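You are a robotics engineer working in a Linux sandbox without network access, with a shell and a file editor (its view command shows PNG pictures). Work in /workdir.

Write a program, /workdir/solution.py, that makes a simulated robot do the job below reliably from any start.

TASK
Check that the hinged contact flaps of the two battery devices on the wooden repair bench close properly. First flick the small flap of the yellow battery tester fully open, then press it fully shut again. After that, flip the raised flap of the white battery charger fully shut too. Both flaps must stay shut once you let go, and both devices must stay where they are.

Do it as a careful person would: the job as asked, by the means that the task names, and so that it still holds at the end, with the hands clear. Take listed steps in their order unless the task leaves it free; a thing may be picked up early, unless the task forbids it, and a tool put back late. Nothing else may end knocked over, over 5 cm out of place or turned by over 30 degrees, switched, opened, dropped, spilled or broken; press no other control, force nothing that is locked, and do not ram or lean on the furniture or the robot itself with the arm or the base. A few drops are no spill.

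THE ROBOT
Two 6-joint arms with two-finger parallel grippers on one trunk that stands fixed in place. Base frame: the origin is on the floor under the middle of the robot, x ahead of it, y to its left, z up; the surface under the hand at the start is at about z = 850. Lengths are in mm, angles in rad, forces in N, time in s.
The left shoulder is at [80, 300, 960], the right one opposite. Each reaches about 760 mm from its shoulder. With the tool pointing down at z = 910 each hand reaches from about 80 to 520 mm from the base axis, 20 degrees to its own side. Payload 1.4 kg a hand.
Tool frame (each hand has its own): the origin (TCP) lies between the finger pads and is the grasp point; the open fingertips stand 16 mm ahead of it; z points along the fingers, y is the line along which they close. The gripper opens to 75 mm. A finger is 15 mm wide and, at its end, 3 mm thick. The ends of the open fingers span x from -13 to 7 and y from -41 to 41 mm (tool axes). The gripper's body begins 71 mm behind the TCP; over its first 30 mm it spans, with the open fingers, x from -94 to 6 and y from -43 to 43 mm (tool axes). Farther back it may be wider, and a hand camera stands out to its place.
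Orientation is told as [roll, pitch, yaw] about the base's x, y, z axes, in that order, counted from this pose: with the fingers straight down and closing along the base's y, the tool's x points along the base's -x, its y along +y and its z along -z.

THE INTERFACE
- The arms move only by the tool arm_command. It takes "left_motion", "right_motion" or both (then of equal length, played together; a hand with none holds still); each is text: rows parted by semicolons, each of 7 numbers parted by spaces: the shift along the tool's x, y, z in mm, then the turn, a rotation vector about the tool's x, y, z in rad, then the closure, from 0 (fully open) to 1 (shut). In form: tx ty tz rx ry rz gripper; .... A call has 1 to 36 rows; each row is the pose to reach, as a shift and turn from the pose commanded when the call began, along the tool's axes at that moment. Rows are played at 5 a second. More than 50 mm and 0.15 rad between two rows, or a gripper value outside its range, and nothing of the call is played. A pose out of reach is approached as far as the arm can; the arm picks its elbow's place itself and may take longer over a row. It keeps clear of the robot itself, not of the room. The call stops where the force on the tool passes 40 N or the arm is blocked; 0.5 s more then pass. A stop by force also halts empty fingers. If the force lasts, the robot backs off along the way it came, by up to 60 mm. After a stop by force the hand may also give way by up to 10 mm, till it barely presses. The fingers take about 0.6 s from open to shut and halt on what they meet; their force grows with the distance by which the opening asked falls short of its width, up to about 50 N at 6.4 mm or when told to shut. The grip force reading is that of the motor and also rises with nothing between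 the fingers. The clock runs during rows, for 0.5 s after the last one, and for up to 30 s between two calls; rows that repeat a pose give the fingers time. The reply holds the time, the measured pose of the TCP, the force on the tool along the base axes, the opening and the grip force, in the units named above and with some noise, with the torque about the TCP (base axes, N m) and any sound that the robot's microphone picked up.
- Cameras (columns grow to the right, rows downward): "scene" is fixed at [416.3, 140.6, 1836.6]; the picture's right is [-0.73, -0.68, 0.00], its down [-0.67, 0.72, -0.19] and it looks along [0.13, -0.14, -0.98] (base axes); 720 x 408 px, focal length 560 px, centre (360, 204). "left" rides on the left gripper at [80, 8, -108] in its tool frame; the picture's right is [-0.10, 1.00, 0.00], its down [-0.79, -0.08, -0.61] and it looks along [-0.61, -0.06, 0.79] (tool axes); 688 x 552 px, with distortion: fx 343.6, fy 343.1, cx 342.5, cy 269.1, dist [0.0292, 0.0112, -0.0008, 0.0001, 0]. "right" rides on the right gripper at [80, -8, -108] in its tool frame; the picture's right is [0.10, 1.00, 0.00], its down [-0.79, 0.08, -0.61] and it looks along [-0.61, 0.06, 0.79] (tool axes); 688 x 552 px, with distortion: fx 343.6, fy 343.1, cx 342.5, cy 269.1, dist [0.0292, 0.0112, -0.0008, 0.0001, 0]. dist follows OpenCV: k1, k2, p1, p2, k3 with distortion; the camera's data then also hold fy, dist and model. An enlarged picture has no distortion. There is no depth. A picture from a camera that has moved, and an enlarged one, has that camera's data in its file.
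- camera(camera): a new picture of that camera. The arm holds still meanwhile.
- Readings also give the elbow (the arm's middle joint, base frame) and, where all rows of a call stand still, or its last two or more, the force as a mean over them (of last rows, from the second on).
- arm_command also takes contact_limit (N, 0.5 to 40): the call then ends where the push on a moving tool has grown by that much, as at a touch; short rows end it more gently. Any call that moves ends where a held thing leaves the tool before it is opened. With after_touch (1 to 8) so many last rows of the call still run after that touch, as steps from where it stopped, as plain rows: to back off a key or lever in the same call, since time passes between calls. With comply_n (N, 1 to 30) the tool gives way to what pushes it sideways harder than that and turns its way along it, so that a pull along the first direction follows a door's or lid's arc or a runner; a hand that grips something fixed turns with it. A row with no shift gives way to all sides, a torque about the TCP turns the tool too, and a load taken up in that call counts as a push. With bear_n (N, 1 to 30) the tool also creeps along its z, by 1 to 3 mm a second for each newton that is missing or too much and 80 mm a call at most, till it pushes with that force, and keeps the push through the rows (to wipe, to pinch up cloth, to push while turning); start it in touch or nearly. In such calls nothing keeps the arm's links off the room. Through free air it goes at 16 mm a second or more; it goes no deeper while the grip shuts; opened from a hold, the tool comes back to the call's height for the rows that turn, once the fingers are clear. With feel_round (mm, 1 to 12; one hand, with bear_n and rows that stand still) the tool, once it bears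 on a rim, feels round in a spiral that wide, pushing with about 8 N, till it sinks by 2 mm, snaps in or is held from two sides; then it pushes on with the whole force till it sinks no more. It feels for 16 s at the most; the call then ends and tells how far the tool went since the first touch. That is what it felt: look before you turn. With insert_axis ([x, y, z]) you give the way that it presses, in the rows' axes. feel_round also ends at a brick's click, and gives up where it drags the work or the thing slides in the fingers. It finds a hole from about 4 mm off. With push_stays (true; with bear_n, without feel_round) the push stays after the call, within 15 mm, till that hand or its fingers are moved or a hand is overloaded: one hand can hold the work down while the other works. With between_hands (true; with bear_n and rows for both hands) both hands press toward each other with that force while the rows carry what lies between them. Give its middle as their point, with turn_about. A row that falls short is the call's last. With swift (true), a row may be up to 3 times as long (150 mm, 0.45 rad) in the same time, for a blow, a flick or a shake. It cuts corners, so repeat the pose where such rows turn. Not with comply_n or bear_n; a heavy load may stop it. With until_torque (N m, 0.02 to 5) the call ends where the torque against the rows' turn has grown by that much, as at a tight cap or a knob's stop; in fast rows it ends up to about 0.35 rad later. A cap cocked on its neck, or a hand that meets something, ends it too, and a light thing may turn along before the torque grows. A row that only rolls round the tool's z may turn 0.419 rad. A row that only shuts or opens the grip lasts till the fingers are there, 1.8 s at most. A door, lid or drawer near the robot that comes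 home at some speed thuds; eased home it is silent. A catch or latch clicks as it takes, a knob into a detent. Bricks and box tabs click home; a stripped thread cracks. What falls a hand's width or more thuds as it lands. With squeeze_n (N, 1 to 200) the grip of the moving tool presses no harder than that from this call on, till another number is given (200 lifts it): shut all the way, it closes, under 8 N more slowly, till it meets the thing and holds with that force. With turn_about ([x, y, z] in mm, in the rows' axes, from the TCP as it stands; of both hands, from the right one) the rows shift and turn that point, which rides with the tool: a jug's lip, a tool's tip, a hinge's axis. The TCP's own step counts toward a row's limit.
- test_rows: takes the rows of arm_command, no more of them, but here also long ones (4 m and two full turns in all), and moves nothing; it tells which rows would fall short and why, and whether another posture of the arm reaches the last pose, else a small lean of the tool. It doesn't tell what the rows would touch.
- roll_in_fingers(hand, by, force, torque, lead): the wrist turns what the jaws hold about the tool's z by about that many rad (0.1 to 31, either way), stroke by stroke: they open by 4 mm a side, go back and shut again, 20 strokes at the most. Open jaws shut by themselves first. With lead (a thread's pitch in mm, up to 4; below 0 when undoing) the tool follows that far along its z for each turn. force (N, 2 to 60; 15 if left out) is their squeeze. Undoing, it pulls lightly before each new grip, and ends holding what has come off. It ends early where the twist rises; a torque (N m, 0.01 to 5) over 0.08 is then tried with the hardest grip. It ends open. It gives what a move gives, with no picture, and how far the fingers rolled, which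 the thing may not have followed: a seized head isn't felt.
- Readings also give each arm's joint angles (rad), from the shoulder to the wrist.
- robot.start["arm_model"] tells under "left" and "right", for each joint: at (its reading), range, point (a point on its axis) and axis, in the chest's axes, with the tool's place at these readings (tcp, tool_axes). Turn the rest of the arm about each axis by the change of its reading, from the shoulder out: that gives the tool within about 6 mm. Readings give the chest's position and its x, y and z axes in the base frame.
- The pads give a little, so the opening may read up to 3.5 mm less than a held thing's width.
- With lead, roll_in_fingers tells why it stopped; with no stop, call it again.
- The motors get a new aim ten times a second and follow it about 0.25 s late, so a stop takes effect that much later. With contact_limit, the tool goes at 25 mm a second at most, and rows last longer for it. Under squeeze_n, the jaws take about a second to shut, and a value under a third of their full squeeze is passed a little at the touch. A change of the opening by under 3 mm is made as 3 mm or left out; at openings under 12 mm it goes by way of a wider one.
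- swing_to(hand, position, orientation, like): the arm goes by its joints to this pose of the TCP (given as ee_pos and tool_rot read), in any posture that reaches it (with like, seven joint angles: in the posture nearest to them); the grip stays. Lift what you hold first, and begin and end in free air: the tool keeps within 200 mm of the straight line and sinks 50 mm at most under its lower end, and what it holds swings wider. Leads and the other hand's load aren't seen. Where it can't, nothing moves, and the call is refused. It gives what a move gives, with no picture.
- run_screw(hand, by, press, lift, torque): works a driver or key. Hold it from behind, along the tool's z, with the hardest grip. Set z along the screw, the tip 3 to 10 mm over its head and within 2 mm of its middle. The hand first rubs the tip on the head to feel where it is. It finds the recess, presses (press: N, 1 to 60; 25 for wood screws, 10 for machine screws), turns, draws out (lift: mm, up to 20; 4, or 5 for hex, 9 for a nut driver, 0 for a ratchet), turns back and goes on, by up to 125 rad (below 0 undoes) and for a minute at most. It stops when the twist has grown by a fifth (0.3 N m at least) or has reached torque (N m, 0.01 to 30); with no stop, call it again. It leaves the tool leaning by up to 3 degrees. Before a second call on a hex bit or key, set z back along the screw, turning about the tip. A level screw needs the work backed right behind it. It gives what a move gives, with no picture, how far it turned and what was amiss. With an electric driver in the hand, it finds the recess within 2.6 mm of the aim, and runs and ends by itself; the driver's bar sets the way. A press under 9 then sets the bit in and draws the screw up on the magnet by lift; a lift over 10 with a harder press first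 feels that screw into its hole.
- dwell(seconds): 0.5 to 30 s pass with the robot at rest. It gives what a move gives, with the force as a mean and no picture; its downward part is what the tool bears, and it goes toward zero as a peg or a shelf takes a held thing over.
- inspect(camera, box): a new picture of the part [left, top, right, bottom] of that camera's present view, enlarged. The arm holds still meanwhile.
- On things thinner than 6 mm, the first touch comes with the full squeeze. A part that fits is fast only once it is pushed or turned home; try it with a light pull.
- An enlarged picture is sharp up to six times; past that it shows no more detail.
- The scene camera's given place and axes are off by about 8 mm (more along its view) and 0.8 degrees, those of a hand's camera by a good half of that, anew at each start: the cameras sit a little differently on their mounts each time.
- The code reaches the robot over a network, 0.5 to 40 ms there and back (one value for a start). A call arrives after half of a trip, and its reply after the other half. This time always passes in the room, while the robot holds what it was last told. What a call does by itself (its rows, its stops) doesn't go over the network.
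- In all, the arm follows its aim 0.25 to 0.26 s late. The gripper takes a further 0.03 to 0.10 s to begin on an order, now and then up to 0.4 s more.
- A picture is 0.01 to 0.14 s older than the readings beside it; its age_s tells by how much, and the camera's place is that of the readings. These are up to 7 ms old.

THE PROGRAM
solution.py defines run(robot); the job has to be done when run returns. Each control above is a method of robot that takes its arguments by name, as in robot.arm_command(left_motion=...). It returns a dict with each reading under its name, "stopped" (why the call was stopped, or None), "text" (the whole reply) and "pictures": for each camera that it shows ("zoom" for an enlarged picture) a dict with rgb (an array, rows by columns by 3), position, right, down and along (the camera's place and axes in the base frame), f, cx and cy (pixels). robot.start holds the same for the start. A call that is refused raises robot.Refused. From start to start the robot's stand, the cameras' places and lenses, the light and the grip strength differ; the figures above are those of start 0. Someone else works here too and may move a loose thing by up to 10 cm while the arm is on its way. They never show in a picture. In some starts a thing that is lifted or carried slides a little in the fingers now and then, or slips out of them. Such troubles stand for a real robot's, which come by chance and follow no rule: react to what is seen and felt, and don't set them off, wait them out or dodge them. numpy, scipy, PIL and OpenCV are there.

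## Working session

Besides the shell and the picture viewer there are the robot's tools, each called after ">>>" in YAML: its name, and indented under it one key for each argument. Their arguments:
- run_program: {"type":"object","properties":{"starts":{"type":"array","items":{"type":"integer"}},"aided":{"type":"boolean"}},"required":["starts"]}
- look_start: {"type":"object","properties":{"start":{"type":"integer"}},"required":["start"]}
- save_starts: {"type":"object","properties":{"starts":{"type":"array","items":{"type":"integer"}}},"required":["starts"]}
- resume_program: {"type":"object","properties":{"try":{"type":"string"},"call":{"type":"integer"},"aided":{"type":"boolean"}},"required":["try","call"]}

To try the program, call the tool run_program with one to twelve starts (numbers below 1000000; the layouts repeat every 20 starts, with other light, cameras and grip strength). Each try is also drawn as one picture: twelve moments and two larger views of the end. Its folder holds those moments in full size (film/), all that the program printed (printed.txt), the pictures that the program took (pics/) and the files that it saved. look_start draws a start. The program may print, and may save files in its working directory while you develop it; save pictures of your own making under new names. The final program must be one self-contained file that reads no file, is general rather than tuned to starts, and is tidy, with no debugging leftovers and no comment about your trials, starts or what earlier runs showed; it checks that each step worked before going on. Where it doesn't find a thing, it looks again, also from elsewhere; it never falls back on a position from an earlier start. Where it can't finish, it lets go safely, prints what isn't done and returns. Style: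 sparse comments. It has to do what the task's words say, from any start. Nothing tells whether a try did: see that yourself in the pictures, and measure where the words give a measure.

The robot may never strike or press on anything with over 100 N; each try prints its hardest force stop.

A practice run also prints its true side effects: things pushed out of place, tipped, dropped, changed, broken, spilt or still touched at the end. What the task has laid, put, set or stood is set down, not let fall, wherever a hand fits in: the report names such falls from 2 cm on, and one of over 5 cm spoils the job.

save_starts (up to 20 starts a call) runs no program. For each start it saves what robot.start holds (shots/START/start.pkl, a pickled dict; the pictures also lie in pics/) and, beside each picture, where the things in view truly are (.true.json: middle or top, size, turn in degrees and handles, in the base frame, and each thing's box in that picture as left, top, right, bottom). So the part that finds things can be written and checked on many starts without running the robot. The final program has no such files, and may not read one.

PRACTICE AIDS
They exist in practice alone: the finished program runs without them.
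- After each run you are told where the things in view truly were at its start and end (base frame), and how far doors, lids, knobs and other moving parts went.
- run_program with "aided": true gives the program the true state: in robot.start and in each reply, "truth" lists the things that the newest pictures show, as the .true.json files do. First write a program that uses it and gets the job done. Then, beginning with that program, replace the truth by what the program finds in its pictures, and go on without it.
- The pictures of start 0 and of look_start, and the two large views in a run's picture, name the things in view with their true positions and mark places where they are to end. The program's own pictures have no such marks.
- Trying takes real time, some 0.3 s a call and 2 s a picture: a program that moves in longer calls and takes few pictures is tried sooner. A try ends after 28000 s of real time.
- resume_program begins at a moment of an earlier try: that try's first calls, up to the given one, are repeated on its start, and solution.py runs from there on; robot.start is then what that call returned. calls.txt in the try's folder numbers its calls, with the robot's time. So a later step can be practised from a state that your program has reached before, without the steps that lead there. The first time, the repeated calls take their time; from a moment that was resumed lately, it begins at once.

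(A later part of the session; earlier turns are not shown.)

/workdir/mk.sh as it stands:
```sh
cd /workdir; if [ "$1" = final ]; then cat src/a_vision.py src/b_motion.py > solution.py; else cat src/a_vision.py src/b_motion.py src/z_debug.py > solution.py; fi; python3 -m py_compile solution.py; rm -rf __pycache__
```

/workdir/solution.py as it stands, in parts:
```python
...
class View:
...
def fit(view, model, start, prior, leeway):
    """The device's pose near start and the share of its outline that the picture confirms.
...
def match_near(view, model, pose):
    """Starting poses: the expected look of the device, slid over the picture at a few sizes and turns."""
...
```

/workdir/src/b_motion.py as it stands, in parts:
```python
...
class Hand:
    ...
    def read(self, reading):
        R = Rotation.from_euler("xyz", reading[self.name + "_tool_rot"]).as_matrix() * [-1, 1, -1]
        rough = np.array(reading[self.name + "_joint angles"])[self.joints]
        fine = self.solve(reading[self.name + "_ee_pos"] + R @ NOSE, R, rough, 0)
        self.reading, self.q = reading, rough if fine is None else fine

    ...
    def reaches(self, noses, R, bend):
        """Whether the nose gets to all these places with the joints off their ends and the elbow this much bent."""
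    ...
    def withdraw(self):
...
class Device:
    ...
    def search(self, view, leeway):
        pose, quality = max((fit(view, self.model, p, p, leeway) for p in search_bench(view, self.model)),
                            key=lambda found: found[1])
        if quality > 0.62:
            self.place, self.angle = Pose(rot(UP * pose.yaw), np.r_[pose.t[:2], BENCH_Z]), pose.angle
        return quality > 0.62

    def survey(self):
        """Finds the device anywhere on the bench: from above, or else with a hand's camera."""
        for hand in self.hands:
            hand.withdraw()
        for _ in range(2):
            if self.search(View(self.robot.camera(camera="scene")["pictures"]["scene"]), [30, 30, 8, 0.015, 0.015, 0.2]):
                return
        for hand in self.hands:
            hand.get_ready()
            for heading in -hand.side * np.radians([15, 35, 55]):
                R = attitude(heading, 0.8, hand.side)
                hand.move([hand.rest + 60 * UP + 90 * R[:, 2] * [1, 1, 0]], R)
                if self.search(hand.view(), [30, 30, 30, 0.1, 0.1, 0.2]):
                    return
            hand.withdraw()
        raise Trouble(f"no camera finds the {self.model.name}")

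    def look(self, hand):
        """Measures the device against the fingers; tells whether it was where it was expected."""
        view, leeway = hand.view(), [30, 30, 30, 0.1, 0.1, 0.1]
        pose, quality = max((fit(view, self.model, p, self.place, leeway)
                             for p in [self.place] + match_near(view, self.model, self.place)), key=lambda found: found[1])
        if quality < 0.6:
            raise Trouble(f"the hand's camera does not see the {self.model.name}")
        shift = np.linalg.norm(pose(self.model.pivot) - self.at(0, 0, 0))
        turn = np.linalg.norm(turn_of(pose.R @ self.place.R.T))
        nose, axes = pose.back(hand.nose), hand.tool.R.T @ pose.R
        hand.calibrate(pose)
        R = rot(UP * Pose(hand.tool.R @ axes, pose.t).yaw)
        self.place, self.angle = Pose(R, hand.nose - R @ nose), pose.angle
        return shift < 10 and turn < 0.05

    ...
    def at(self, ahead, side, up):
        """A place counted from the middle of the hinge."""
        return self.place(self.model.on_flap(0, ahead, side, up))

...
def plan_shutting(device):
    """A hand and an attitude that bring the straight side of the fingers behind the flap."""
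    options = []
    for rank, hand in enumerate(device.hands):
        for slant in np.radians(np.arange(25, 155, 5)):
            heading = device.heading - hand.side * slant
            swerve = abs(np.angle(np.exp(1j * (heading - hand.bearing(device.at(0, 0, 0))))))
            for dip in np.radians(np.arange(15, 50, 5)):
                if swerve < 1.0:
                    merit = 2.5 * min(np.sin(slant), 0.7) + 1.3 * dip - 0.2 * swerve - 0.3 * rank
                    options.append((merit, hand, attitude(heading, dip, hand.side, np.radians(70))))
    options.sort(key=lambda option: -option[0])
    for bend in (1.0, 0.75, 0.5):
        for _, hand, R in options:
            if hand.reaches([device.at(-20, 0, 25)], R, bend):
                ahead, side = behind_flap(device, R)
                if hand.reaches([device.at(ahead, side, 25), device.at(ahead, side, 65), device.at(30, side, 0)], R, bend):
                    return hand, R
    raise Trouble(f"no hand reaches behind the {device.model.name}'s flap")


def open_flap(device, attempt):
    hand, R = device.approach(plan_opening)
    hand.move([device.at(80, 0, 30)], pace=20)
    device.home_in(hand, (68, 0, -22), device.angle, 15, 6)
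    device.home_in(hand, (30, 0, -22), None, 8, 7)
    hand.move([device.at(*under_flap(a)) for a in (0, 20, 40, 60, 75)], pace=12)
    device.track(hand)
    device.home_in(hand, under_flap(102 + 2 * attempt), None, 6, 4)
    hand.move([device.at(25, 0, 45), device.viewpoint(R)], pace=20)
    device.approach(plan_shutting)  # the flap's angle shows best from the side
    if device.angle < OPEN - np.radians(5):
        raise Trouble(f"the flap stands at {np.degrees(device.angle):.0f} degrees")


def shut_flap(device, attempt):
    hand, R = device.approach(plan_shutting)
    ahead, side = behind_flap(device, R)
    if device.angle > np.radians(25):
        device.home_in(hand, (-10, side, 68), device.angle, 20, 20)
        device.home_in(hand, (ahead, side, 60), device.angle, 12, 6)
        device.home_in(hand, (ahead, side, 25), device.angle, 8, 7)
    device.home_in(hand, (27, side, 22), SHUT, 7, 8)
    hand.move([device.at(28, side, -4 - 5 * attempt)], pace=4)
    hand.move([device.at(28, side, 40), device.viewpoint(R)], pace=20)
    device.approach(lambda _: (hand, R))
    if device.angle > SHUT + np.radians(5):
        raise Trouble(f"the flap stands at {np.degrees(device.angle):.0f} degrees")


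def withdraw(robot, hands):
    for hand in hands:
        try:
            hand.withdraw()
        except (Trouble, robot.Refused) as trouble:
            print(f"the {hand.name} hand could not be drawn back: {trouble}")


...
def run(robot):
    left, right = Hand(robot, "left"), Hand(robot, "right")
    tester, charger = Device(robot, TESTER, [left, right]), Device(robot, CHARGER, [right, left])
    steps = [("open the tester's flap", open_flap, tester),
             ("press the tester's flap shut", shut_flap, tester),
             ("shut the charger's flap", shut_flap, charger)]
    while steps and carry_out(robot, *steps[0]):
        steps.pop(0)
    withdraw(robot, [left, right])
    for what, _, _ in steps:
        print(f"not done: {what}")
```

```bash
cd /workdir && python3 - <<'E'
p='src/b_motion.py'; s=open(p).read()
def rep(a,b):
    global s
    assert s.count(a)==1,a; s=s.replace(a,b)
rep('''            if self.search(View(self.robot.camera(camera="scene")["pictures"]["scene"]), [30, 30, 8, 0.015, 0.015, 0.2]):
''','''            view = View(self.robot.camera(camera="scene")["pictures"]["scene"])
            if self.search(view, [30, 30, 8, 0.015, 0.015, 0.2]):
''')
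rep('''        pose, quality = max((fit(view, self.model, p, self.place, leeway)
                             for p in [self.place] + match_near(view, self.model, self.place)), key=lambda found: found[1])
''','''        starts = [self.place] + match_near(view, self.model, self.place)
        pose, quality = max((fit(view, self.model, p, self.place, leeway) for p in starts), key=lambda found: found[1])
''')
rep('''                if hand.reaches([device.at(ahead, side, 25), device.at(ahead, side, 65), device.at(30, side, 0)], R, bend):
''','''                places = [device.at(ahead, side, 25), device.at(ahead, side, 65), device.at(30, side, 0)]
                if hand.reaches(places, R, bend):
''')
rep('''def open_flap(device, attempt):
''','''def open_flap(device, attempt):
    """Flicks the flap up from below and past upright, so that it falls against its stop."""
''')
rep('''def shut_flap(device, attempt):
''','''def shut_flap(device, attempt):
    """Draws the raised flap forward from behind and presses it down."""
''')
rep('def withdraw(robot, hands):','def clear_hands(hands):')
rep('    withdraw(robot, [left, right])','    clear_hands([left, right])')
rep('''def clear_hands(hands):
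    for hand in hands:
        try:
            hand.withdraw()
        except (Trouble, robot.Refused) as trouble:''','''def clear_hands(hands):
    for hand in hands:
        try:
            hand.withdraw()
        except (Trouble, hand.robot.Refused) as trouble:''')
open(p,'w').write(s)
E
sh mk.sh final && awk 'length>120' solution.py; md5sum solution.py
```

```text
2d099ab81b5b9a85a703f4192cff454b  solution.py
```

>>> run_program:
  starts: [1020,2141,3262,4383,5504,6625,7746,8867,9988,11109,12230,13351]

```text
start 1020: the program ran to its end; ended at 78 s after 54 calls; force stops 0; side effects: none; picture: runs/017_start1020/film.png
truly, at the start (base frame, mm): battery tester contact flap middle [632.0, 164.0, 930.0], turned to -3.0 degrees (shut 0.0, open 115.0); charger contact flap middle [609.0, -71.0, 946.0], turned to 115.0 degrees (shut 0.0, open 115.0); battery charger plug middle [532.0, -180.0, 871.0], turned 89.0 degrees; battery tester test button middle [598.0, 220.0, 878.0], slid to -0.0 (shut 0.0, open 3.0); battery tester middle [611.0, 200.0, 889.0], turned -90.0 degrees; battery charger cord middle [619.0, -148.0, 862.0]; amplifier valve middle [695.0, 305.0, 893.0], turned -90.0 degrees; hand tools drawer middle [537.0, -68.0, 731.0], slid to 0.0 (shut 0.0, open 300.0); red test lead middle [699.0, 445.0, 853.0]; charger charge button middle [565.0, 8.0, 875.0], slid to -0.0 (shut 0.0, open 3.0); components drawer middle [537.0, 575.0, 731.0], slid to 0.0 (shut 0.0, open 300.0); battery charger middle [610.0, -10.0, 888.0], turned 180.0 degrees; amplifier valve middle [780.0, 305.0, 893.0], turned -90.0 degrees; winder crank middle [775.0, -349.0, 969.0], turned to 0.0 degrees (shut 0.0, open 360.0); winder faceplate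 middle [775.0, -205.0, 941.0], turned to 0.0 degrees (shut 0.0, open 360.0); pickup bobbin middle [696.0, -45.0, 858.0], turned -94.0 degrees
truly, at the end (base frame, mm): battery tester contact flap middle [632.0, 164.0, 930.0], turned to -3.0 degrees (shut 0.0, open 115.0); charger contact flap middle [609.0, -42.0, 927.0], turned to -3.0 degrees (shut 0.0, open 115.0); battery charger plug middle [532.0, -180.0, 871.0], turned 89.0 degrees; battery tester test button middle [598.0, 220.0, 878.0], slid to -0.0 (shut 0.0, open 3.0); battery tester middle [611.0, 200.0, 889.0], turned -90.0 degrees; battery charger cord middle [619.0, -148.0, 862.0]; amplifier valve middle [695.0, 305.0, 893.0], turned -90.0 degrees; pickup winder reset button middle [718.0, -320.0, 904.0], slid to -0.0 (shut 0.0, open 3.0); charger charge button middle [565.0, 8.0, 875.0], slid to -0.0 (shut 0.0, open 3.0); red test lead middle [699.0, 445.0, 853.0]; winder crank middle [775.0, -349.0, 969.0], turned to 0.0 degrees (shut 0.0, open 360.0); battery charger middle [610.0, -10.0, 888.0], turned 180.0 degrees; winder faceplate middle [775.0, -205.0, 941.0], turned to 0.0 degrees (shut 0.0, open 360.0); hand tools drawer middle [537.0, -68.0, 731.0], slid to 0.0 (shut 0.0, open 300.0); amplifier valve middle [780.0, 305.0, 893.0], turned -90.0 degrees; components drawer middle [537.0, 575.0, 731.0], slid to 0.0 (shut 0.0, open 300.0)
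truly, parts that move: battery tester contact flap turns from 0 (shut) to 115 (open) degrees: -3 at the start, -3 to 115 on the way, -3 at the end; charger contact flap turns from 0 (shut) to 115 (open) degrees: 115 at the start, -3 to 115 on the way, -3 at the end; battery tester test button slides from 0 (shut) to 3 (open) mm: -0 at the start, -0 to -0 on the way, -0 at the end; hand tools drawer slides from 0 (shut) to 300 (open) mm: 0 at the start, 0 to 0 on the way, 0 at the end; charger charge button slides from 0 (shut) to 3 (open) mm: -0 at the start, -0 to -0 on the way, -0 at the end; components drawer slides from 0 (shut) to 300 (open) mm: 0 at the start, 0 to 0 on the way, 0 at the end; winder crank turns from 0 (shut) to 360 (open) degrees: 0 at the start, 0 to 0 on the way, 0 at the end; winder faceplate turns from 0 (shut) to 360 (open) degrees: 0 at the start, 0 to 0 on the way, 0 at the end
done: open the tester's flap
done: press the tester's flap shut
done: shut the charger's flap

start 2141: the program ran to its end; ended at 78 s after 52 calls; force stops 0; side effects: none; picture: runs/017_start2141/film.png
truly, at the start (base frame, mm): battery tester contact flap middle [632.0, 114.0, 930.0], turned to -3.0 degrees (shut 0.0, open 115.0); charger contact flap middle [609.0, -121.0, 946.0], turned to 115.0 degrees (shut 0.0, open 115.0); battery charger plug middle [532.0, -230.0, 871.0], turned 89.0 degrees; battery tester test button middle [598.0, 170.0, 878.0], slid to -0.0 (shut 0.0, open 3.0); battery charger cord middle [619.0, -198.0, 862.0]; battery tester middle [611.0, 150.0, 889.0], turned -90.0 degrees; hand tools drawer middle [537.0, -118.0, 731.0], slid to 0.0 (shut 0.0, open 300.0); amplifier valve middle [695.0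, 255.0, 893.0], turned -90.0 degrees; components drawer middle [537.0, 525.0, 731.0], slid to 0.0 (shut 0.0, open 300.0); charger charge button middle [565.0, -42.0, 875.0], slid to -0.0 (shut 0.0, open 3.0); red test lead middle [699.0, 395.0, 853.0]; battery charger middle [610.0, -60.0, 888.0], turned 180.0 degrees; pickup winder reset button middle [718.0, -370.0, 904.0], slid to -0.0 (shut 0.0, open 3.0); pickup bobbin middle [696.0, -95.0, 858.0], turned -94.0 degrees; winder faceplate middle [775.0, -255.0, 941.0], turned to 0.0 degrees (shut 0.0, open 360.0); amplifier valve middle [780.0, 255.0, 893.0], turned -90.0 degrees
truly, at the end (base frame, mm): battery tester contact flap middle [632.0, 113.0, 930.0], turned to -3.0 degrees (shut 0.0, open 115.0); charger contact flap middle [609.0, -92.0, 927.0], turned to -3.0 degrees (shut 0.0, open 115.0); battery charger plug middle [532.0, -230.0, 871.0], turned 89.0 degrees; battery tester test button middle [598.0, 169.0, 878.0], slid to -0.0 (shut 0.0, open 3.0); battery charger cord middle [619.0, -198.0, 862.0]; battery tester middle [611.0, 149.0, 889.0], turned -90.0 degrees; amplifier valve middle [695.0, 255.0, 893.0], turned -90.0 degrees; charger charge button middle [565.0, -42.0, 875.0], slid to -0.0 (shut 0.0, open 3.0); pickup winder reset button middle [718.0, -370.0, 904.0], slid to -0.0 (shut 0.0, open 3.0); battery charger middle [610.0, -60.0, 888.0], turned 180.0 degrees; red test lead middle [699.0, 395.0, 853.0]; hand tools drawer middle [537.0, -118.0, 731.0], slid to 0.0 (shut 0.0, open 300.0); winder faceplate middle [775.0, -255.0, 941.0], turned to 0.0 degrees (shut 0.0, open 360.0); winder crank middle [775.0, -399.0, 969.0], turned to 0.0 degrees (shut 0.0, open 360.0); components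 drawer middle [537.0, 525.0, 731.0], slid to 0.0 (shut 0.0, open 300.0); pickup bobbin middle [696.0, -95.0, 858.0], turned -94.0 degrees
truly, parts that move: battery tester contact flap turns from 0 (shut) to 115 (open) degrees: -3 at the start, -3 to 115 on the way, -3 at the end; charger contact flap turns from 0 (shut) to 115 (open) degrees: 115 at the start, -3 to 115 on the way, -3 at the end; battery tester test button slides from 0 (shut) to 3 (open) mm: -0 at the start, -0 to -0 on the way, -0 at the end; hand tools drawer slides from 0 (shut) to 300 (open) mm: 0 at the start, 0 to 0 on the way, 0 at the end; components drawer slides from 0 (shut) to 300 (open) mm: 0 at the start, 0 to 0 on the way, 0 at the end; charger charge button slides from 0 (shut) to 3 (open) mm: -0 at the start, -0 to -0 on the way, -0 at the end; pickup winder reset button slides from 0 (shut) to 3 (open) mm: -0 at the start, -0 to -0 on the way, -0 at the end; winder faceplate turns from 0 (shut) to 360 (open) degrees: 0 at the start, 0 to 0 on the way, 0 at the end
done: open the tester's flap
done: press the tester's flap shut
done: shut the charger's flap

start 3262: the program ran to its end; ended at 88 s after 58 calls; force stops 0; side effects: none; picture: runs/017_start3262/film.png
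truly, at the start (base frame, mm): battery tester contact flap middle [632.0, 64.0, 930.0], turned to -3.0 degrees (shut 0.0, open 115.0); charger contact flap middle [609.0, -171.0, 946.0], turned to 115.0 degrees (shut 0.0, open 115.0); battery charger plug middle [532.0, -280.0, 871.0], turned 89.0 degrees; battery charger cord middle [619.0, -248.0, 862.0]; hand tools drawer middle [537.0, -168.0, 731.0], slid to 0.0 (shut 0.0, open 300.0); battery tester test button middle [598.0, 120.0, 878.0], slid to -0.0 (shut 0.0, open 3.0); charger charge button middle [565.0, -92.0, 875.0], slid to -0.0 (shut 0.0, open 3.0); components drawer middle [537.0, 475.0, 731.0], slid to 0.0 (shut 0.0, open 300.0); battery charger middle [610.0, -110.0, 888.0], turned 180.0 degrees; battery tester middle [611.0, 100.0, 889.0], turned -90.0 degrees; red test lead middle [699.0, 345.0, 853.0]; amplifier valve middle [695.0, 205.0, 893.0], turned -90.0 degrees; pickup bobbin middle [696.0, -145.0, 858.0], turned -94.0 degrees; pickup winder reset button middle [718.0, -420.0, 904.0], slid to -0.0 (shut 0.0, open 3.0); winder faceplate middle [775.0, -305.0, 941.0], turned to 0.0 degrees (shut 0.0, open 360.0); pickup bobbin middle [745.0, -145.0, 858.0], turned -89.0 degrees
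truly, at the end (base frame, mm): battery tester contact flap middle [632.0, 63.0, 930.0], turned to -3.0 degrees (shut 0.0, open 115.0); charger contact flap middle [609.0, -142.0, 927.0], turned to -3.0 degrees (shut 0.0, open 115.0); battery charger plug middle [532.0, -280.0, 871.0], turned 89.0 degrees; battery charger cord middle [619.0, -248.0, 862.0]; charger charge button middle [565.0, -92.0, 875.0], slid to -0.0 (shut 0.0, open 3.0); battery charger middle [610.0, -110.0, 888.0], turned 180.0 degrees; battery tester test button middle [598.0, 119.0, 878.0], slid to -0.0 (shut 0.0, open 3.0); hand tools drawer middle [537.0, -168.0, 731.0], slid to 0.0 (shut 0.0, open 300.0); battery tester middle [611.0, 99.0, 889.0], turned -90.0 degrees; pickup winder reset button middle [718.0, -420.0, 904.0], slid to -0.0 (shut 0.0, open 3.0); amplifier valve middle [695.0, 205.0, 893.0], turned -90.0 degrees; red test lead middle [699.0, 345.0, 853.0]; pickup bobbin middle [696.0, -145.0, 858.0], turned -94.0 degrees; components drawer middle [537.0, 475.0, 731.0], slid to 0.0 (shut 0.0, open 300.0); winder faceplate middle [775.0, -305.0, 941.0], turned to 0.0 degrees (shut 0.0, open 360.0); winder crank middle [775.0, -449.0, 969.0], turned to 0.0 degrees (shut 0.0, open 360.0)
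truly, parts that move: battery tester contact flap turns from 0 (shut) to 115 (open) degrees: -3 at the start, -3 to 115 on the way, -3 at the end; charger contact flap turns from 0 (shut) to 115 (open) degrees: 115 at the start, -3 to 115 on the way, -3 at the end; hand tools drawer slides from 0 (shut) to 300 (open) mm: 0 at the start, 0 to 0 on the way, 0 at the end; battery tester test button slides from 0 (shut) to 3 (open) mm: -0 at the start, -0 to -0 on the way, -0 at the end; charger charge button slides from 0 (shut) to 3 (open) mm: -0 at the start, -0 to -0 on the way, -0 at the end; components drawer slides from 0 (shut) to 300 (open) mm: 0 at the start, 0 to 0 on the way, 0 at the end; pickup winder reset button slides from 0 (shut) to 3 (open) mm: -0 at the start, -0 to -0 on the way, -0 at the end; winder faceplate turns from 0 (shut) to 360 (open) degrees: 0 at the start, 0 to 0 on the way, 0 at the end
done: open the tester's flap
done: press the tester's flap shut
done: shut the charger's flap

start 4383: the program ran to its end; ended at 80 s after 54 calls; force stops 0; side effects: none; picture: runs/017_start4383/film.png
truly, at the start (base frame, mm): battery tester contact flap middle [632.0, 164.0, 930.0], turned to -3.0 degrees (shut 0.0, open 115.0); charger contact flap middle [609.0, -71.0, 946.0], turned to 115.0 degrees (shut 0.0, open 115.0); battery charger plug middle [532.0, -180.0, 871.0], turned 89.0 degrees; battery tester test button middle [598.0, 220.0, 878.0], slid to -0.0 (shut 0.0, open 3.0); battery tester middle [611.0, 200.0, 889.0], turned -90.0 degrees; battery charger cord middle [619.0, -148.0, 862.0]; amplifier valve middle [695.0, 305.0, 893.0], turned -90.0 degrees; hand tools drawer middle [537.0, -68.0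, 731.0], slid to 0.0 (shut 0.0, open 300.0); red test lead middle [699.0, 445.0, 853.0]; charger charge button middle [565.0, 8.0, 875.0], slid to -0.0 (shut 0.0, open 3.0); components drawer middle [537.0, 575.0, 731.0], slid to 0.0 (shut 0.0, open 300.0); battery charger middle [610.0, -10.0, 888.0], turned 180.0 degrees; amplifier valve middle [780.0, 305.0, 893.0], turned -90.0 degrees; pickup bobbin middle [696.0, -45.0, 858.0], turned -94.0 degrees; red test lead second plug middle [798.0, 395.0, 858.0], turned 0.0 degrees; pickup bobbin middle [745.0, -45.0, 858.0], turned -89.0 degrees
truly, at the end (base frame, mm): battery tester contact flap middle [632.0, 164.0, 930.0], turned to -3.0 degrees (shut 0.0, open 115.0); charger contact flap middle [609.0, -42.0, 927.0], turned to -3.0 degrees (shut 0.0, open 115.0); battery charger plug middle [532.0, -180.0, 871.0], turned 89.0 degrees; battery tester test button middle [598.0, 220.0, 878.0], slid to -0.0 (shut 0.0, open 3.0); battery tester middle [611.0, 200.0, 889.0], turned -90.0 degrees; battery charger cord middle [619.0, -148.0, 862.0]; amplifier valve middle [695.0, 305.0, 893.0], turned -90.0 degrees; pickup winder reset button middle [718.0, -320.0, 904.0], slid to -0.0 (shut 0.0, open 3.0); charger charge button middle [565.0, 8.0, 875.0], slid to -0.0 (shut 0.0, open 3.0); red test lead middle [699.0, 445.0, 853.0]; winder crank middle [775.0, -349.0, 969.0], turned to 0.0 degrees (shut 0.0, open 360.0); battery charger middle [610.0, -10.0, 888.0], turned 180.0 degrees; winder faceplate middle [775.0, -205.0, 941.0], turned to 0.0 degrees (shut 0.0, open 360.0); amplifier valve middle [780.0, 305.0, 893.0], turned -90.0 degrees; pickup bobbin middle [696.0, -45.0, 858.0], turned -94.0 degrees
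truly, parts that move: battery tester contact flap turns from 0 (shut) to 115 (open) degrees: -3 at the start, -3 to 115 on the way, -3 at the end; charger contact flap turns from 0 (shut) to 115 (open) degrees: 115 at the start, -3 to 115 on the way, -3 at the end; battery tester test button slides from 0 (shut) to 3 (open) mm: -0 at the start, -0 to -0 on the way, -0 at the end; hand tools drawer slides from 0 (shut) to 300 (open) mm: 0 at the start, 0 to 0 on the way, 0 at the end; charger charge button slides from 0 (shut) to 3 (open) mm: -0 at the start, -0 to -0 on the way, -0 at the end; components drawer slides from 0 (shut) to 300 (open) mm: 0 at the start, 0 to 0 on the way, 0 at the end; pickup winder reset button slides from 0 (shut) to 3 (open) mm: -0 at the start, -0 to -0 on the way, -0 at the end; winder faceplate turns from 0 (shut) to 360 (open) degrees: 0 at the start, 0 to 0 on the way, 0 at the end
done: open the tester's flap
done: press the tester's flap shut
done: shut the charger's flap

start 5504: the program ran to its end; ended at 82 s after 54 calls; force stops 0; side effects: none; picture: runs/017_start5504/film.png
truly, at the start (base frame, mm): battery tester contact flap middle [632.0, 114.0, 930.0], turned to -3.0 degrees (shut 0.0, open 115.0); charger contact flap middle [609.0, -121.0, 946.0], turned to 115.0 degrees (shut 0.0, open 115.0); battery charger plug middle [532.0, -230.0, 871.0], turned 89.0 degrees; battery tester test button middle [598.0, 170.0, 878.0], slid to -0.0 (shut 0.0, open 3.0); battery charger cord middle [619.0, -198.0, 862.0]; battery tester middle [611.0, 150.0, 889.0], turned -90.0 degrees; hand tools drawer middle [537.0, -118.0, 731.0], slid to 0.0 (shut 0.0, open 300.0); amplifier valve middle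 [695.0, 255.0, 893.0], turned -90.0 degrees; components drawer middle [537.0, 525.0, 731.0], slid to 0.0 (shut 0.0, open 300.0); charger charge button middle [565.0, -42.0, 875.0], slid to -0.0 (shut 0.0, open 3.0); red test lead middle [699.0, 395.0, 853.0]; battery charger middle [610.0, -60.0, 888.0], turned 180.0 degrees; pickup winder reset button middle [718.0, -370.0, 904.0], slid to -0.0 (shut 0.0, open 3.0); pickup bobbin middle [696.0, -95.0, 858.0], turned -94.0 degrees; amplifier valve middle [780.0, 255.0, 893.0], turned -90.0 degrees; winder faceplate middle [775.0, -255.0, 941.0], turned to 0.0 degrees (shut 0.0, open 360.0)
truly, at the end (base frame, mm): battery tester contact flap middle [632.0, 114.0, 930.0], turned to -3.0 degrees (shut 0.0, open 115.0); charger contact flap middle [609.0, -92.0, 927.0], turned to -3.0 degrees (shut 0.0, open 115.0); battery charger plug middle [532.0, -230.0, 871.0], turned 89.0 degrees; battery tester test button middle [598.0, 170.0, 878.0], slid to -0.0 (shut 0.0, open 3.0); battery tester middle [611.0, 150.0, 889.0], turned -90.0 degrees; battery charger cord middle [619.0, -198.0, 862.0]; amplifier valve middle [695.0, 255.0, 893.0], turned -90.0 degrees; charger charge button middle [565.0, -42.0, 875.0], slid to -0.0 (shut 0.0, open 3.0); red test lead middle [699.0, 395.0, 853.0]; pickup winder reset button middle [718.0, -370.0, 904.0], slid to -0.0 (shut 0.0, open 3.0); battery charger middle [610.0, -60.0, 888.0], turned 180.0 degrees; hand tools drawer middle [537.0, -118.0, 731.0], slid to 0.0 (shut 0.0, open 300.0); winder faceplate middle [775.0, -255.0, 941.0], turned to 0.0 degrees (shut 0.0, open 360.0); winder crank middle [775.0, -399.0, 969.0], turned to 0.0 degrees (shut 0.0, open 360.0);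 amplifier valve middle [780.0, 255.0, 893.0], turned -90.0 degrees; pickup bobbin middle [696.0, -95.0, 858.0], turned -94.0 degrees
truly, parts that move: battery tester contact flap turns from 0 (shut) to 115 (open) degrees: -3 at the start, -3 to 115 on the way, -3 at the end; charger contact flap turns from 0 (shut) to 115 (open) degrees: 115 at the start, -3 to 115 on the way, -3 at the end; battery tester test button slides from 0 (shut) to 3 (open) mm: -0 at the start, -0 to -0 on the way, -0 at the end; hand tools drawer slides from 0 (shut) to 300 (open) mm: 0 at the start, 0 to 0 on the way, 0 at the end; components drawer slides from 0 (shut) to 300 (open) mm: 0 at the start, 0 to 0 on the way, 0 at the end; charger charge button slides from 0 (shut) to 3 (open) mm: -0 at the start, -0 to -0 on the way, -0 at the end; pickup winder reset button slides from 0 (shut) to 3 (open) mm: -0 at the start, -0 to -0 on the way, -0 at the end; winder faceplate turns from 0 (shut) to 360 (open) degrees: 0 at the start, 0 to 0 on the way, 0 at the end
done: open the tester's flap
done: press the tester's flap shut
done: shut the charger's flap

start 6625: the program ran to its end; ended at 81 s after 56 calls; force stops 0; side effects: none; picture: runs/017_start6625/film.png
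truly, at the start (base frame, mm): battery tester contact flap middle [632.0, 64.0, 930.0], turned to -3.0 degrees (shut 0.0, open 115.0); charger contact flap middle [609.0, -171.0, 946.0], turned to 115.0 degrees (shut 0.0, open 115.0); battery charger plug middle [532.0, -280.0, 871.0], turned 89.0 degrees; battery charger cord middle [619.0, -248.0, 862.0]; hand tools drawer middle [537.0, -168.0, 731.0], slid to 0.0 (shut 0.0, open 300.0); battery tester test button middle [598.0, 120.0, 878.0], slid to -0.0 (shut 0.0, open 3.0); charger charge button middle [565.0, -92.0, 875.0], slid to -0.0 (shut 0.0, open 3.0); components drawer middle [537.0, 475.0, 731.0], slid to 0.0 (shut 0.0, open 300.0); battery charger middle [610.0, -110.0, 888.0], turned 180.0 degrees; battery tester middle [611.0, 100.0, 889.0], turned -90.0 degrees; red test lead middle [699.0, 345.0, 853.0]; amplifier valve middle [695.0, 205.0, 893.0], turned -90.0 degrees; pickup bobbin middle [696.0, -145.0, 858.0], turned -94.0 degrees; pickup bobbin middle [745.0, -145.0, 858.0], turned -89.0 degrees; winder faceplate middle [775.0, -305.0, 941.0], turned to 0.0 degrees (shut 0.0, open 360.0); amplifier valve middle [780.0, 205.0, 893.0], turned -90.0 degrees
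truly, at the end (base frame, mm): battery tester contact flap middle [632.0, 64.0, 930.0], turned to -3.0 degrees (shut 0.0, open 115.0); charger contact flap middle [609.0, -142.0, 927.0], turned to -3.0 degrees (shut 0.0, open 115.0); battery charger plug middle [532.0, -280.0, 871.0], turned 89.0 degrees; battery charger cord middle [619.0, -248.0, 862.0]; charger charge button middle [565.0, -92.0, 875.0], slid to -0.0 (shut 0.0, open 3.0); battery tester test button middle [598.0, 120.0, 878.0], slid to -0.0 (shut 0.0, open 3.0); battery charger middle [610.0, -110.0, 888.0], turned 180.0 degrees; battery tester middle [611.0, 100.0, 889.0], turned -90.0 degrees; amplifier valve middle [695.0, 205.0, 893.0], turned -90.0 degrees; red test lead middle [699.0, 345.0, 853.0]; hand tools drawer middle [537.0, -168.0, 731.0], slid to 0.0 (shut 0.0, open 300.0); pickup winder reset button middle [718.0, -420.0, 904.0], slid to -0.0 (shut 0.0, open 3.0); pickup bobbin middle [696.0, -145.0, 858.0], turned -94.0 degrees; winder faceplate middle [775.0, -305.0, 941.0], turned to 0.0 degrees (shut 0.0, open 360.0); winder crank middle [775.0, -449.0, 969.0], turned to 0.0 degrees (shut 0.0, open 360.0); pickup bobbin middle [745.0, -145.0, 858.0], turned -89.0 degrees
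truly, parts that move: battery tester contact flap turns from 0 (shut) to 115 (open) degrees: -3 at the start, -3 to 115 on the way, -3 at the end; charger contact flap turns from 0 (shut) to 115 (open) degrees: 115 at the start, -3 to 115 on the way, -3 at the end; hand tools drawer slides from 0 (shut) to 300 (open) mm: 0 at the start, 0 to 0 on the way, 0 at the end; battery tester test button slides from 0 (shut) to 3 (open) mm: -0 at the start, -0 to -0 on the way, -0 at the end; charger charge button slides from 0 (shut) to 3 (open) mm: -0 at the start, -0 to -0 on the way, -0 at the end; components drawer slides from 0 (shut) to 300 (open) mm: 0 at the start, 0 to 0 on the way, 0 at the end; winder faceplate turns from 0 (shut) to 360 (open) degrees: 0 at the start, 0 to 0 on the way, 0 at the end; winder crank turns from 0 (shut) to 360 (open) degrees: 0 at the start, 0 to 0 on the way, 0 at the end
done: open the tester's flap
done: press the tester's flap shut
done: shut the charger's flap

start 7746: the program ran to its end; ended at 85 s after 58 calls; force stops 0; side effects: none; picture: runs/017_start7746/film.png
truly, at the start (base frame, mm): battery tester contact flap middle [632.0, 164.0, 930.0], turned to -3.0 degrees (shut 0.0, open 115.0); charger contact flap middle [609.0, -71.0, 946.0], turned to 115.0 degrees (shut 0.0, open 115.0); battery charger plug middle [532.0, -180.0, 871.0], turned 89.0 degrees; battery tester test button middle [598.0, 220.0, 878.0], slid to -0.0 (shut 0.0, open 3.0); battery tester middle [611.0, 200.0, 889.0], turned -90.0 degrees; battery charger cord middle [619.0, -148.0, 862.0]; amplifier valve middle [695.0, 305.0, 893.0], turned -90.0 degrees; hand tools drawer middle [537.0, -68.0, 731.0],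 slid to 0.0 (shut 0.0, open 300.0); red test lead middle [699.0, 445.0, 853.0]; charger charge button middle [565.0, 8.0, 875.0], slid to -0.0 (shut 0.0, open 3.0); components drawer middle [537.0, 575.0, 731.0], slid to 0.0 (shut 0.0, open 300.0); battery charger middle [610.0, -10.0, 888.0], turned 180.0 degrees; amplifier valve middle [780.0, 305.0, 893.0], turned -90.0 degrees; pickup bobbin middle [696.0, -45.0, 858.0], turned -94.0 degrees; winder faceplate middle [775.0, -205.0, 941.0], turned to 0.0 degrees (shut 0.0, open 360.0); red test lead second plug middle [798.0, 395.0, 858.0], turned 0.0 degrees
truly, at the end (base frame, mm): battery tester contact flap middle [632.0, 163.0, 930.0], turned to -3.0 degrees (shut 0.0, open 115.0); charger contact flap middle [609.0, -42.0, 927.0], turned to -3.0 degrees (shut 0.0, open 115.0); battery charger plug middle [532.0, -180.0, 871.0], turned 89.0 degrees; battery tester test button middle [598.0, 219.0, 878.0], slid to -0.0 (shut 0.0, open 3.0); battery tester middle [611.0, 199.0, 889.0], turned -90.0 degrees; battery charger cord middle [619.0, -148.0, 862.0]; amplifier valve middle [695.0, 305.0, 893.0], turned -90.0 degrees; pickup winder reset button middle [718.0, -320.0, 904.0], slid to -0.0 (shut 0.0, open 3.0); charger charge button middle [565.0, 8.0, 875.0], slid to -0.0 (shut 0.0, open 3.0); red test lead middle [699.0, 445.0, 853.0]; winder crank middle [775.0, -349.0, 969.0], turned to 0.0 degrees (shut 0.0, open 360.0); battery charger middle [610.0, -10.0, 888.0], turned 180.0 degrees; hand tools drawer middle [537.0, -68.0, 731.0], slid to 0.0 (shut 0.0, open 300.0); winder faceplate middle [775.0, -205.0, 941.0], turned to 0.0 degrees (shut 0.0, open 360.0); amplifier valve middle [780.0,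 305.0, 893.0], turned -90.0 degrees; components drawer middle [537.0, 575.0, 731.0], slid to 0.0 (shut 0.0, open 300.0)
truly, parts that move: battery tester contact flap turns from 0 (shut) to 115 (open) degrees: -3 at the start, -3 to 115 on the way, -3 at the end; charger contact flap turns from 0 (shut) to 115 (open) degrees: 115 at the start, -3 to 115 on the way, -3 at the end; battery tester test button slides from 0 (shut) to 3 (open) mm: -0 at the start, -0 to -0 on the way, -0 at the end; hand tools drawer slides from 0 (shut) to 300 (open) mm: 0 at the start, 0 to 0 on the way, 0 at the end; charger charge button slides from 0 (shut) to 3 (open) mm: -0 at the start, -0 to -0 on the way, -0 at the end; components drawer slides from 0 (shut) to 300 (open) mm: 0 at the start, 0 to 0 on the way, 0 at the end; winder faceplate turns from 0 (shut) to 360 (open) degrees: 0 at the start, 0 to 0 on the way, 0 at the end; pickup winder reset button slides from 0 (shut) to 3 (open) mm: -0 at the start, -0 to -0 on the way, -0 at the end
done: open the tester's flap
done: press the tester's flap shut
done: shut the charger's flap

start 8867: the program ran to its end; ended at 80 s after 54 calls; force stops 0; side effects: none; picture: runs/017_start8867/film.png
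truly, at the start (base frame, mm): battery tester contact flap middle [632.0, 114.0, 930.0], turned to -3.0 degrees (shut 0.0, open 115.0); charger contact flap middle [609.0, -121.0, 946.0], turned to 115.0 degrees (shut 0.0, open 115.0); battery charger plug middle [532.0, -230.0, 871.0], turned 89.0 degrees; battery tester test button middle [598.0, 170.0, 878.0], slid to -0.0 (shut 0.0, open 3.0); battery charger cord middle [619.0, -198.0, 862.0]; battery tester middle [611.0, 150.0, 889.0], turned -90.0 degrees; hand tools drawer middle [537.0, -118.0, 731.0], slid to 0.0 (shut 0.0, open 300.0); amplifier valve middle [695.0, 255.0, 893.0], turned -90.0 degrees; components drawer middle [537.0, 525.0, 731.0], slid to 0.0 (shut 0.0, open 300.0); charger charge button middle [565.0, -42.0, 875.0], slid to -0.0 (shut 0.0, open 3.0); red test lead middle [699.0, 395.0, 853.0]; battery charger middle [610.0, -60.0, 888.0], turned 180.0 degrees; pickup bobbin middle [696.0, -95.0, 858.0], turned -94.0 degrees; winder faceplate middle [775.0, -255.0, 941.0], turned to 0.0 degrees (shut 0.0, open 360.0); amplifier valve middle [780.0, 255.0, 893.0], turned -90.0 degrees; red test lead second plug middle [798.0, 345.0, 858.0], turned 0.0 degrees
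truly, at the end (base frame, mm): battery tester contact flap middle [632.0, 113.0, 930.0], turned to -3.0 degrees (shut 0.0, open 115.0); charger contact flap middle [609.0, -92.0, 927.0], turned to -3.0 degrees (shut 0.0, open 115.0); battery charger plug middle [532.0, -230.0, 871.0], turned 89.0 degrees; battery tester test button middle [598.0, 169.0, 878.0], slid to -0.0 (shut 0.0, open 3.0); battery charger cord middle [619.0, -198.0, 862.0]; battery tester middle [611.0, 149.0, 889.0], turned -90.0 degrees; amplifier valve middle [695.0, 255.0, 893.0], turned -90.0 degrees; charger charge button middle [565.0, -42.0, 875.0], slid to -0.0 (shut 0.0, open 3.0); pickup winder reset button middle [718.0, -370.0, 904.0], slid to -0.0 (shut 0.0, open 3.0); battery charger middle [610.0, -60.0, 888.0], turned 180.0 degrees; red test lead middle [699.0, 395.0, 853.0]; hand tools drawer middle [537.0, -118.0, 731.0], slid to 0.0 (shut 0.0, open 300.0); winder faceplate middle [775.0, -255.0, 941.0], turned to 0.0 degrees (shut 0.0, open 360.0); winder crank middle [775.0, -399.0, 969.0], turned to 0.0 degrees (shut 0.0, open 360.0); pickup bobbin middle [696.0, -95.0, 858.0], turned -94.0 degrees; components drawer middle [537.0, 525.0, 731.0], slid to 0.0 (shut 0.0, open 300.0)
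truly, parts that move: battery tester contact flap turns from 0 (shut) to 115 (open) degrees: -3 at the start, -3 to 115 on the way, -3 at the end; charger contact flap turns from 0 (shut) to 115 (open) degrees: 115 at the start, -3 to 115 on the way, -3 at the end; battery tester test button slides from 0 (shut) to 3 (open) mm: -0 at the start, -0 to -0 on the way, -0 at the end; hand tools drawer slides from 0 (shut) to 300 (open) mm: 0 at the start, 0 to 0 on the way, 0 at the end; components drawer slides from 0 (shut) to 300 (open) mm: 0 at the start, 0 to 0 on the way, 0 at the end; charger charge button slides from 0 (shut) to 3 (open) mm: -0 at the start, -0 to -0 on the way, -0 at the end; winder faceplate turns from 0 (shut) to 360 (open) degrees: 0 at the start, 0 to 0 on the way, 0 at the end; pickup winder reset button slides from 0 (shut) to 3 (open) mm: -0 at the start, -0 to -0 on the way, -0 at the end
done: open the tester's flap
done: press the tester's flap shut
done: shut the charger's flap

start 9988: the program ran to its end; ended at 79 s after 54 calls; force stops 0; side effects: none; picture: runs/017_start9988/film.png
truly, at the start (base frame, mm): battery tester contact flap middle [632.0, 64.0, 930.0], turned to -3.0 degrees (shut 0.0, open 115.0); charger contact flap middle [609.0, -171.0, 946.0], turned to 115.0 degrees (shut 0.0, open 115.0); battery charger plug middle [532.0, -280.0, 871.0], turned 89.0 degrees; battery charger cord middle [619.0, -248.0, 862.0]; hand tools drawer middle [537.0, -168.0, 731.0], slid to 0.0 (shut 0.0, open 300.0); charger charge button middle [565.0, -92.0, 875.0], slid to -0.0 (shut 0.0, open 3.0); battery tester test button middle [598.0, 120.0, 878.0], slid to -0.0 (shut 0.0, open 3.0);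 components drawer middle [537.0, 475.0, 731.0], slid to 0.0 (shut 0.0, open 300.0); battery charger middle [610.0, -110.0, 888.0], turned 180.0 degrees; battery tester middle [611.0, 100.0, 889.0], turned -90.0 degrees; red test lead middle [699.0, 345.0, 853.0]; amplifier valve middle [695.0, 205.0, 893.0], turned -90.0 degrees; pickup bobbin middle [696.0, -145.0, 858.0], turned -94.0 degrees; pickup winder reset button middle [718.0, -420.0, 904.0], slid to -0.0 (shut 0.0, open 3.0); winder faceplate middle [775.0, -305.0, 941.0], turned to 0.0 degrees (shut 0.0, open 360.0); pickup bobbin middle [745.0, -145.0, 858.0], turned -89.0 degrees
truly, at the end (base frame, mm): battery tester contact flap middle [632.0, 63.0, 930.0], turned to -3.0 degrees (shut 0.0, open 115.0); charger contact flap middle [609.0, -142.0, 927.0], turned to -3.0 degrees (shut 0.0, open 115.0); battery charger plug middle [532.0, -280.0, 871.0], turned 89.0 degrees; battery charger cord middle [619.0, -248.0, 862.0]; battery tester test button middle [598.0, 119.0, 878.0], slid to -0.0 (shut 0.0, open 3.0); charger charge button middle [565.0, -92.0, 875.0], slid to -0.0 (shut 0.0, open 3.0); battery tester middle [611.0, 99.0, 889.0], turned -90.0 degrees; amplifier valve middle [695.0, 205.0, 893.0], turned -90.0 degrees; battery charger middle [610.0, -110.0, 888.0], turned 180.0 degrees; red test lead middle [699.0, 345.0, 853.0]; hand tools drawer middle [537.0, -168.0, 731.0], slid to 0.0 (shut 0.0, open 300.0); components drawer middle [537.0, 475.0, 731.0], slid to 0.0 (shut 0.0, open 300.0); pickup winder reset button middle [718.0, -420.0, 904.0], slid to -0.0 (shut 0.0, open 3.0); pickup bobbin middle [696.0, -145.0, 858.0], turned -94.0 degrees; winder faceplate middle [775.0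, -305.0, 941.0], turned to 0.0 degrees (shut 0.0, open 360.0); amplifier valve middle [780.0, 205.0, 893.0], turned -90.0 degrees
truly, parts that move: battery tester contact flap turns from 0 (shut) to 115 (open) degrees: -3 at the start, -3 to 115 on the way, -3 at the end; charger contact flap turns from 0 (shut) to 115 (open) degrees: 115 at the start, -3 to 115 on the way, -3 at the end; hand tools drawer slides from 0 (shut) to 300 (open) mm: 0 at the start, 0 to 0 on the way, 0 at the end; charger charge button slides from 0 (shut) to 3 (open) mm: -0 at the start, -0 to -0 on the way, -0 at the end; battery tester test button slides from 0 (shut) to 3 (open) mm: -0 at the start, -0 to -0 on the way, -0 at the end; components drawer slides from 0 (shut) to 300 (open) mm: 0 at the start, 0 to 0 on the way, 0 at the end; pickup winder reset button slides from 0 (shut) to 3 (open) mm: -0 at the start, -0 to -0 on the way, -0 at the end; winder faceplate turns from 0 (shut) to 360 (open) degrees: 0 at the start, 0 to 0 on the way, 0 at the end
done: open the tester's flap
done: press the tester's flap shut
done: shut the charger's flap

start 11109: the program ran to its end; ended at 83 s after 58 calls; force stops 0; side effects: none; picture: runs/017_start11109/film.png
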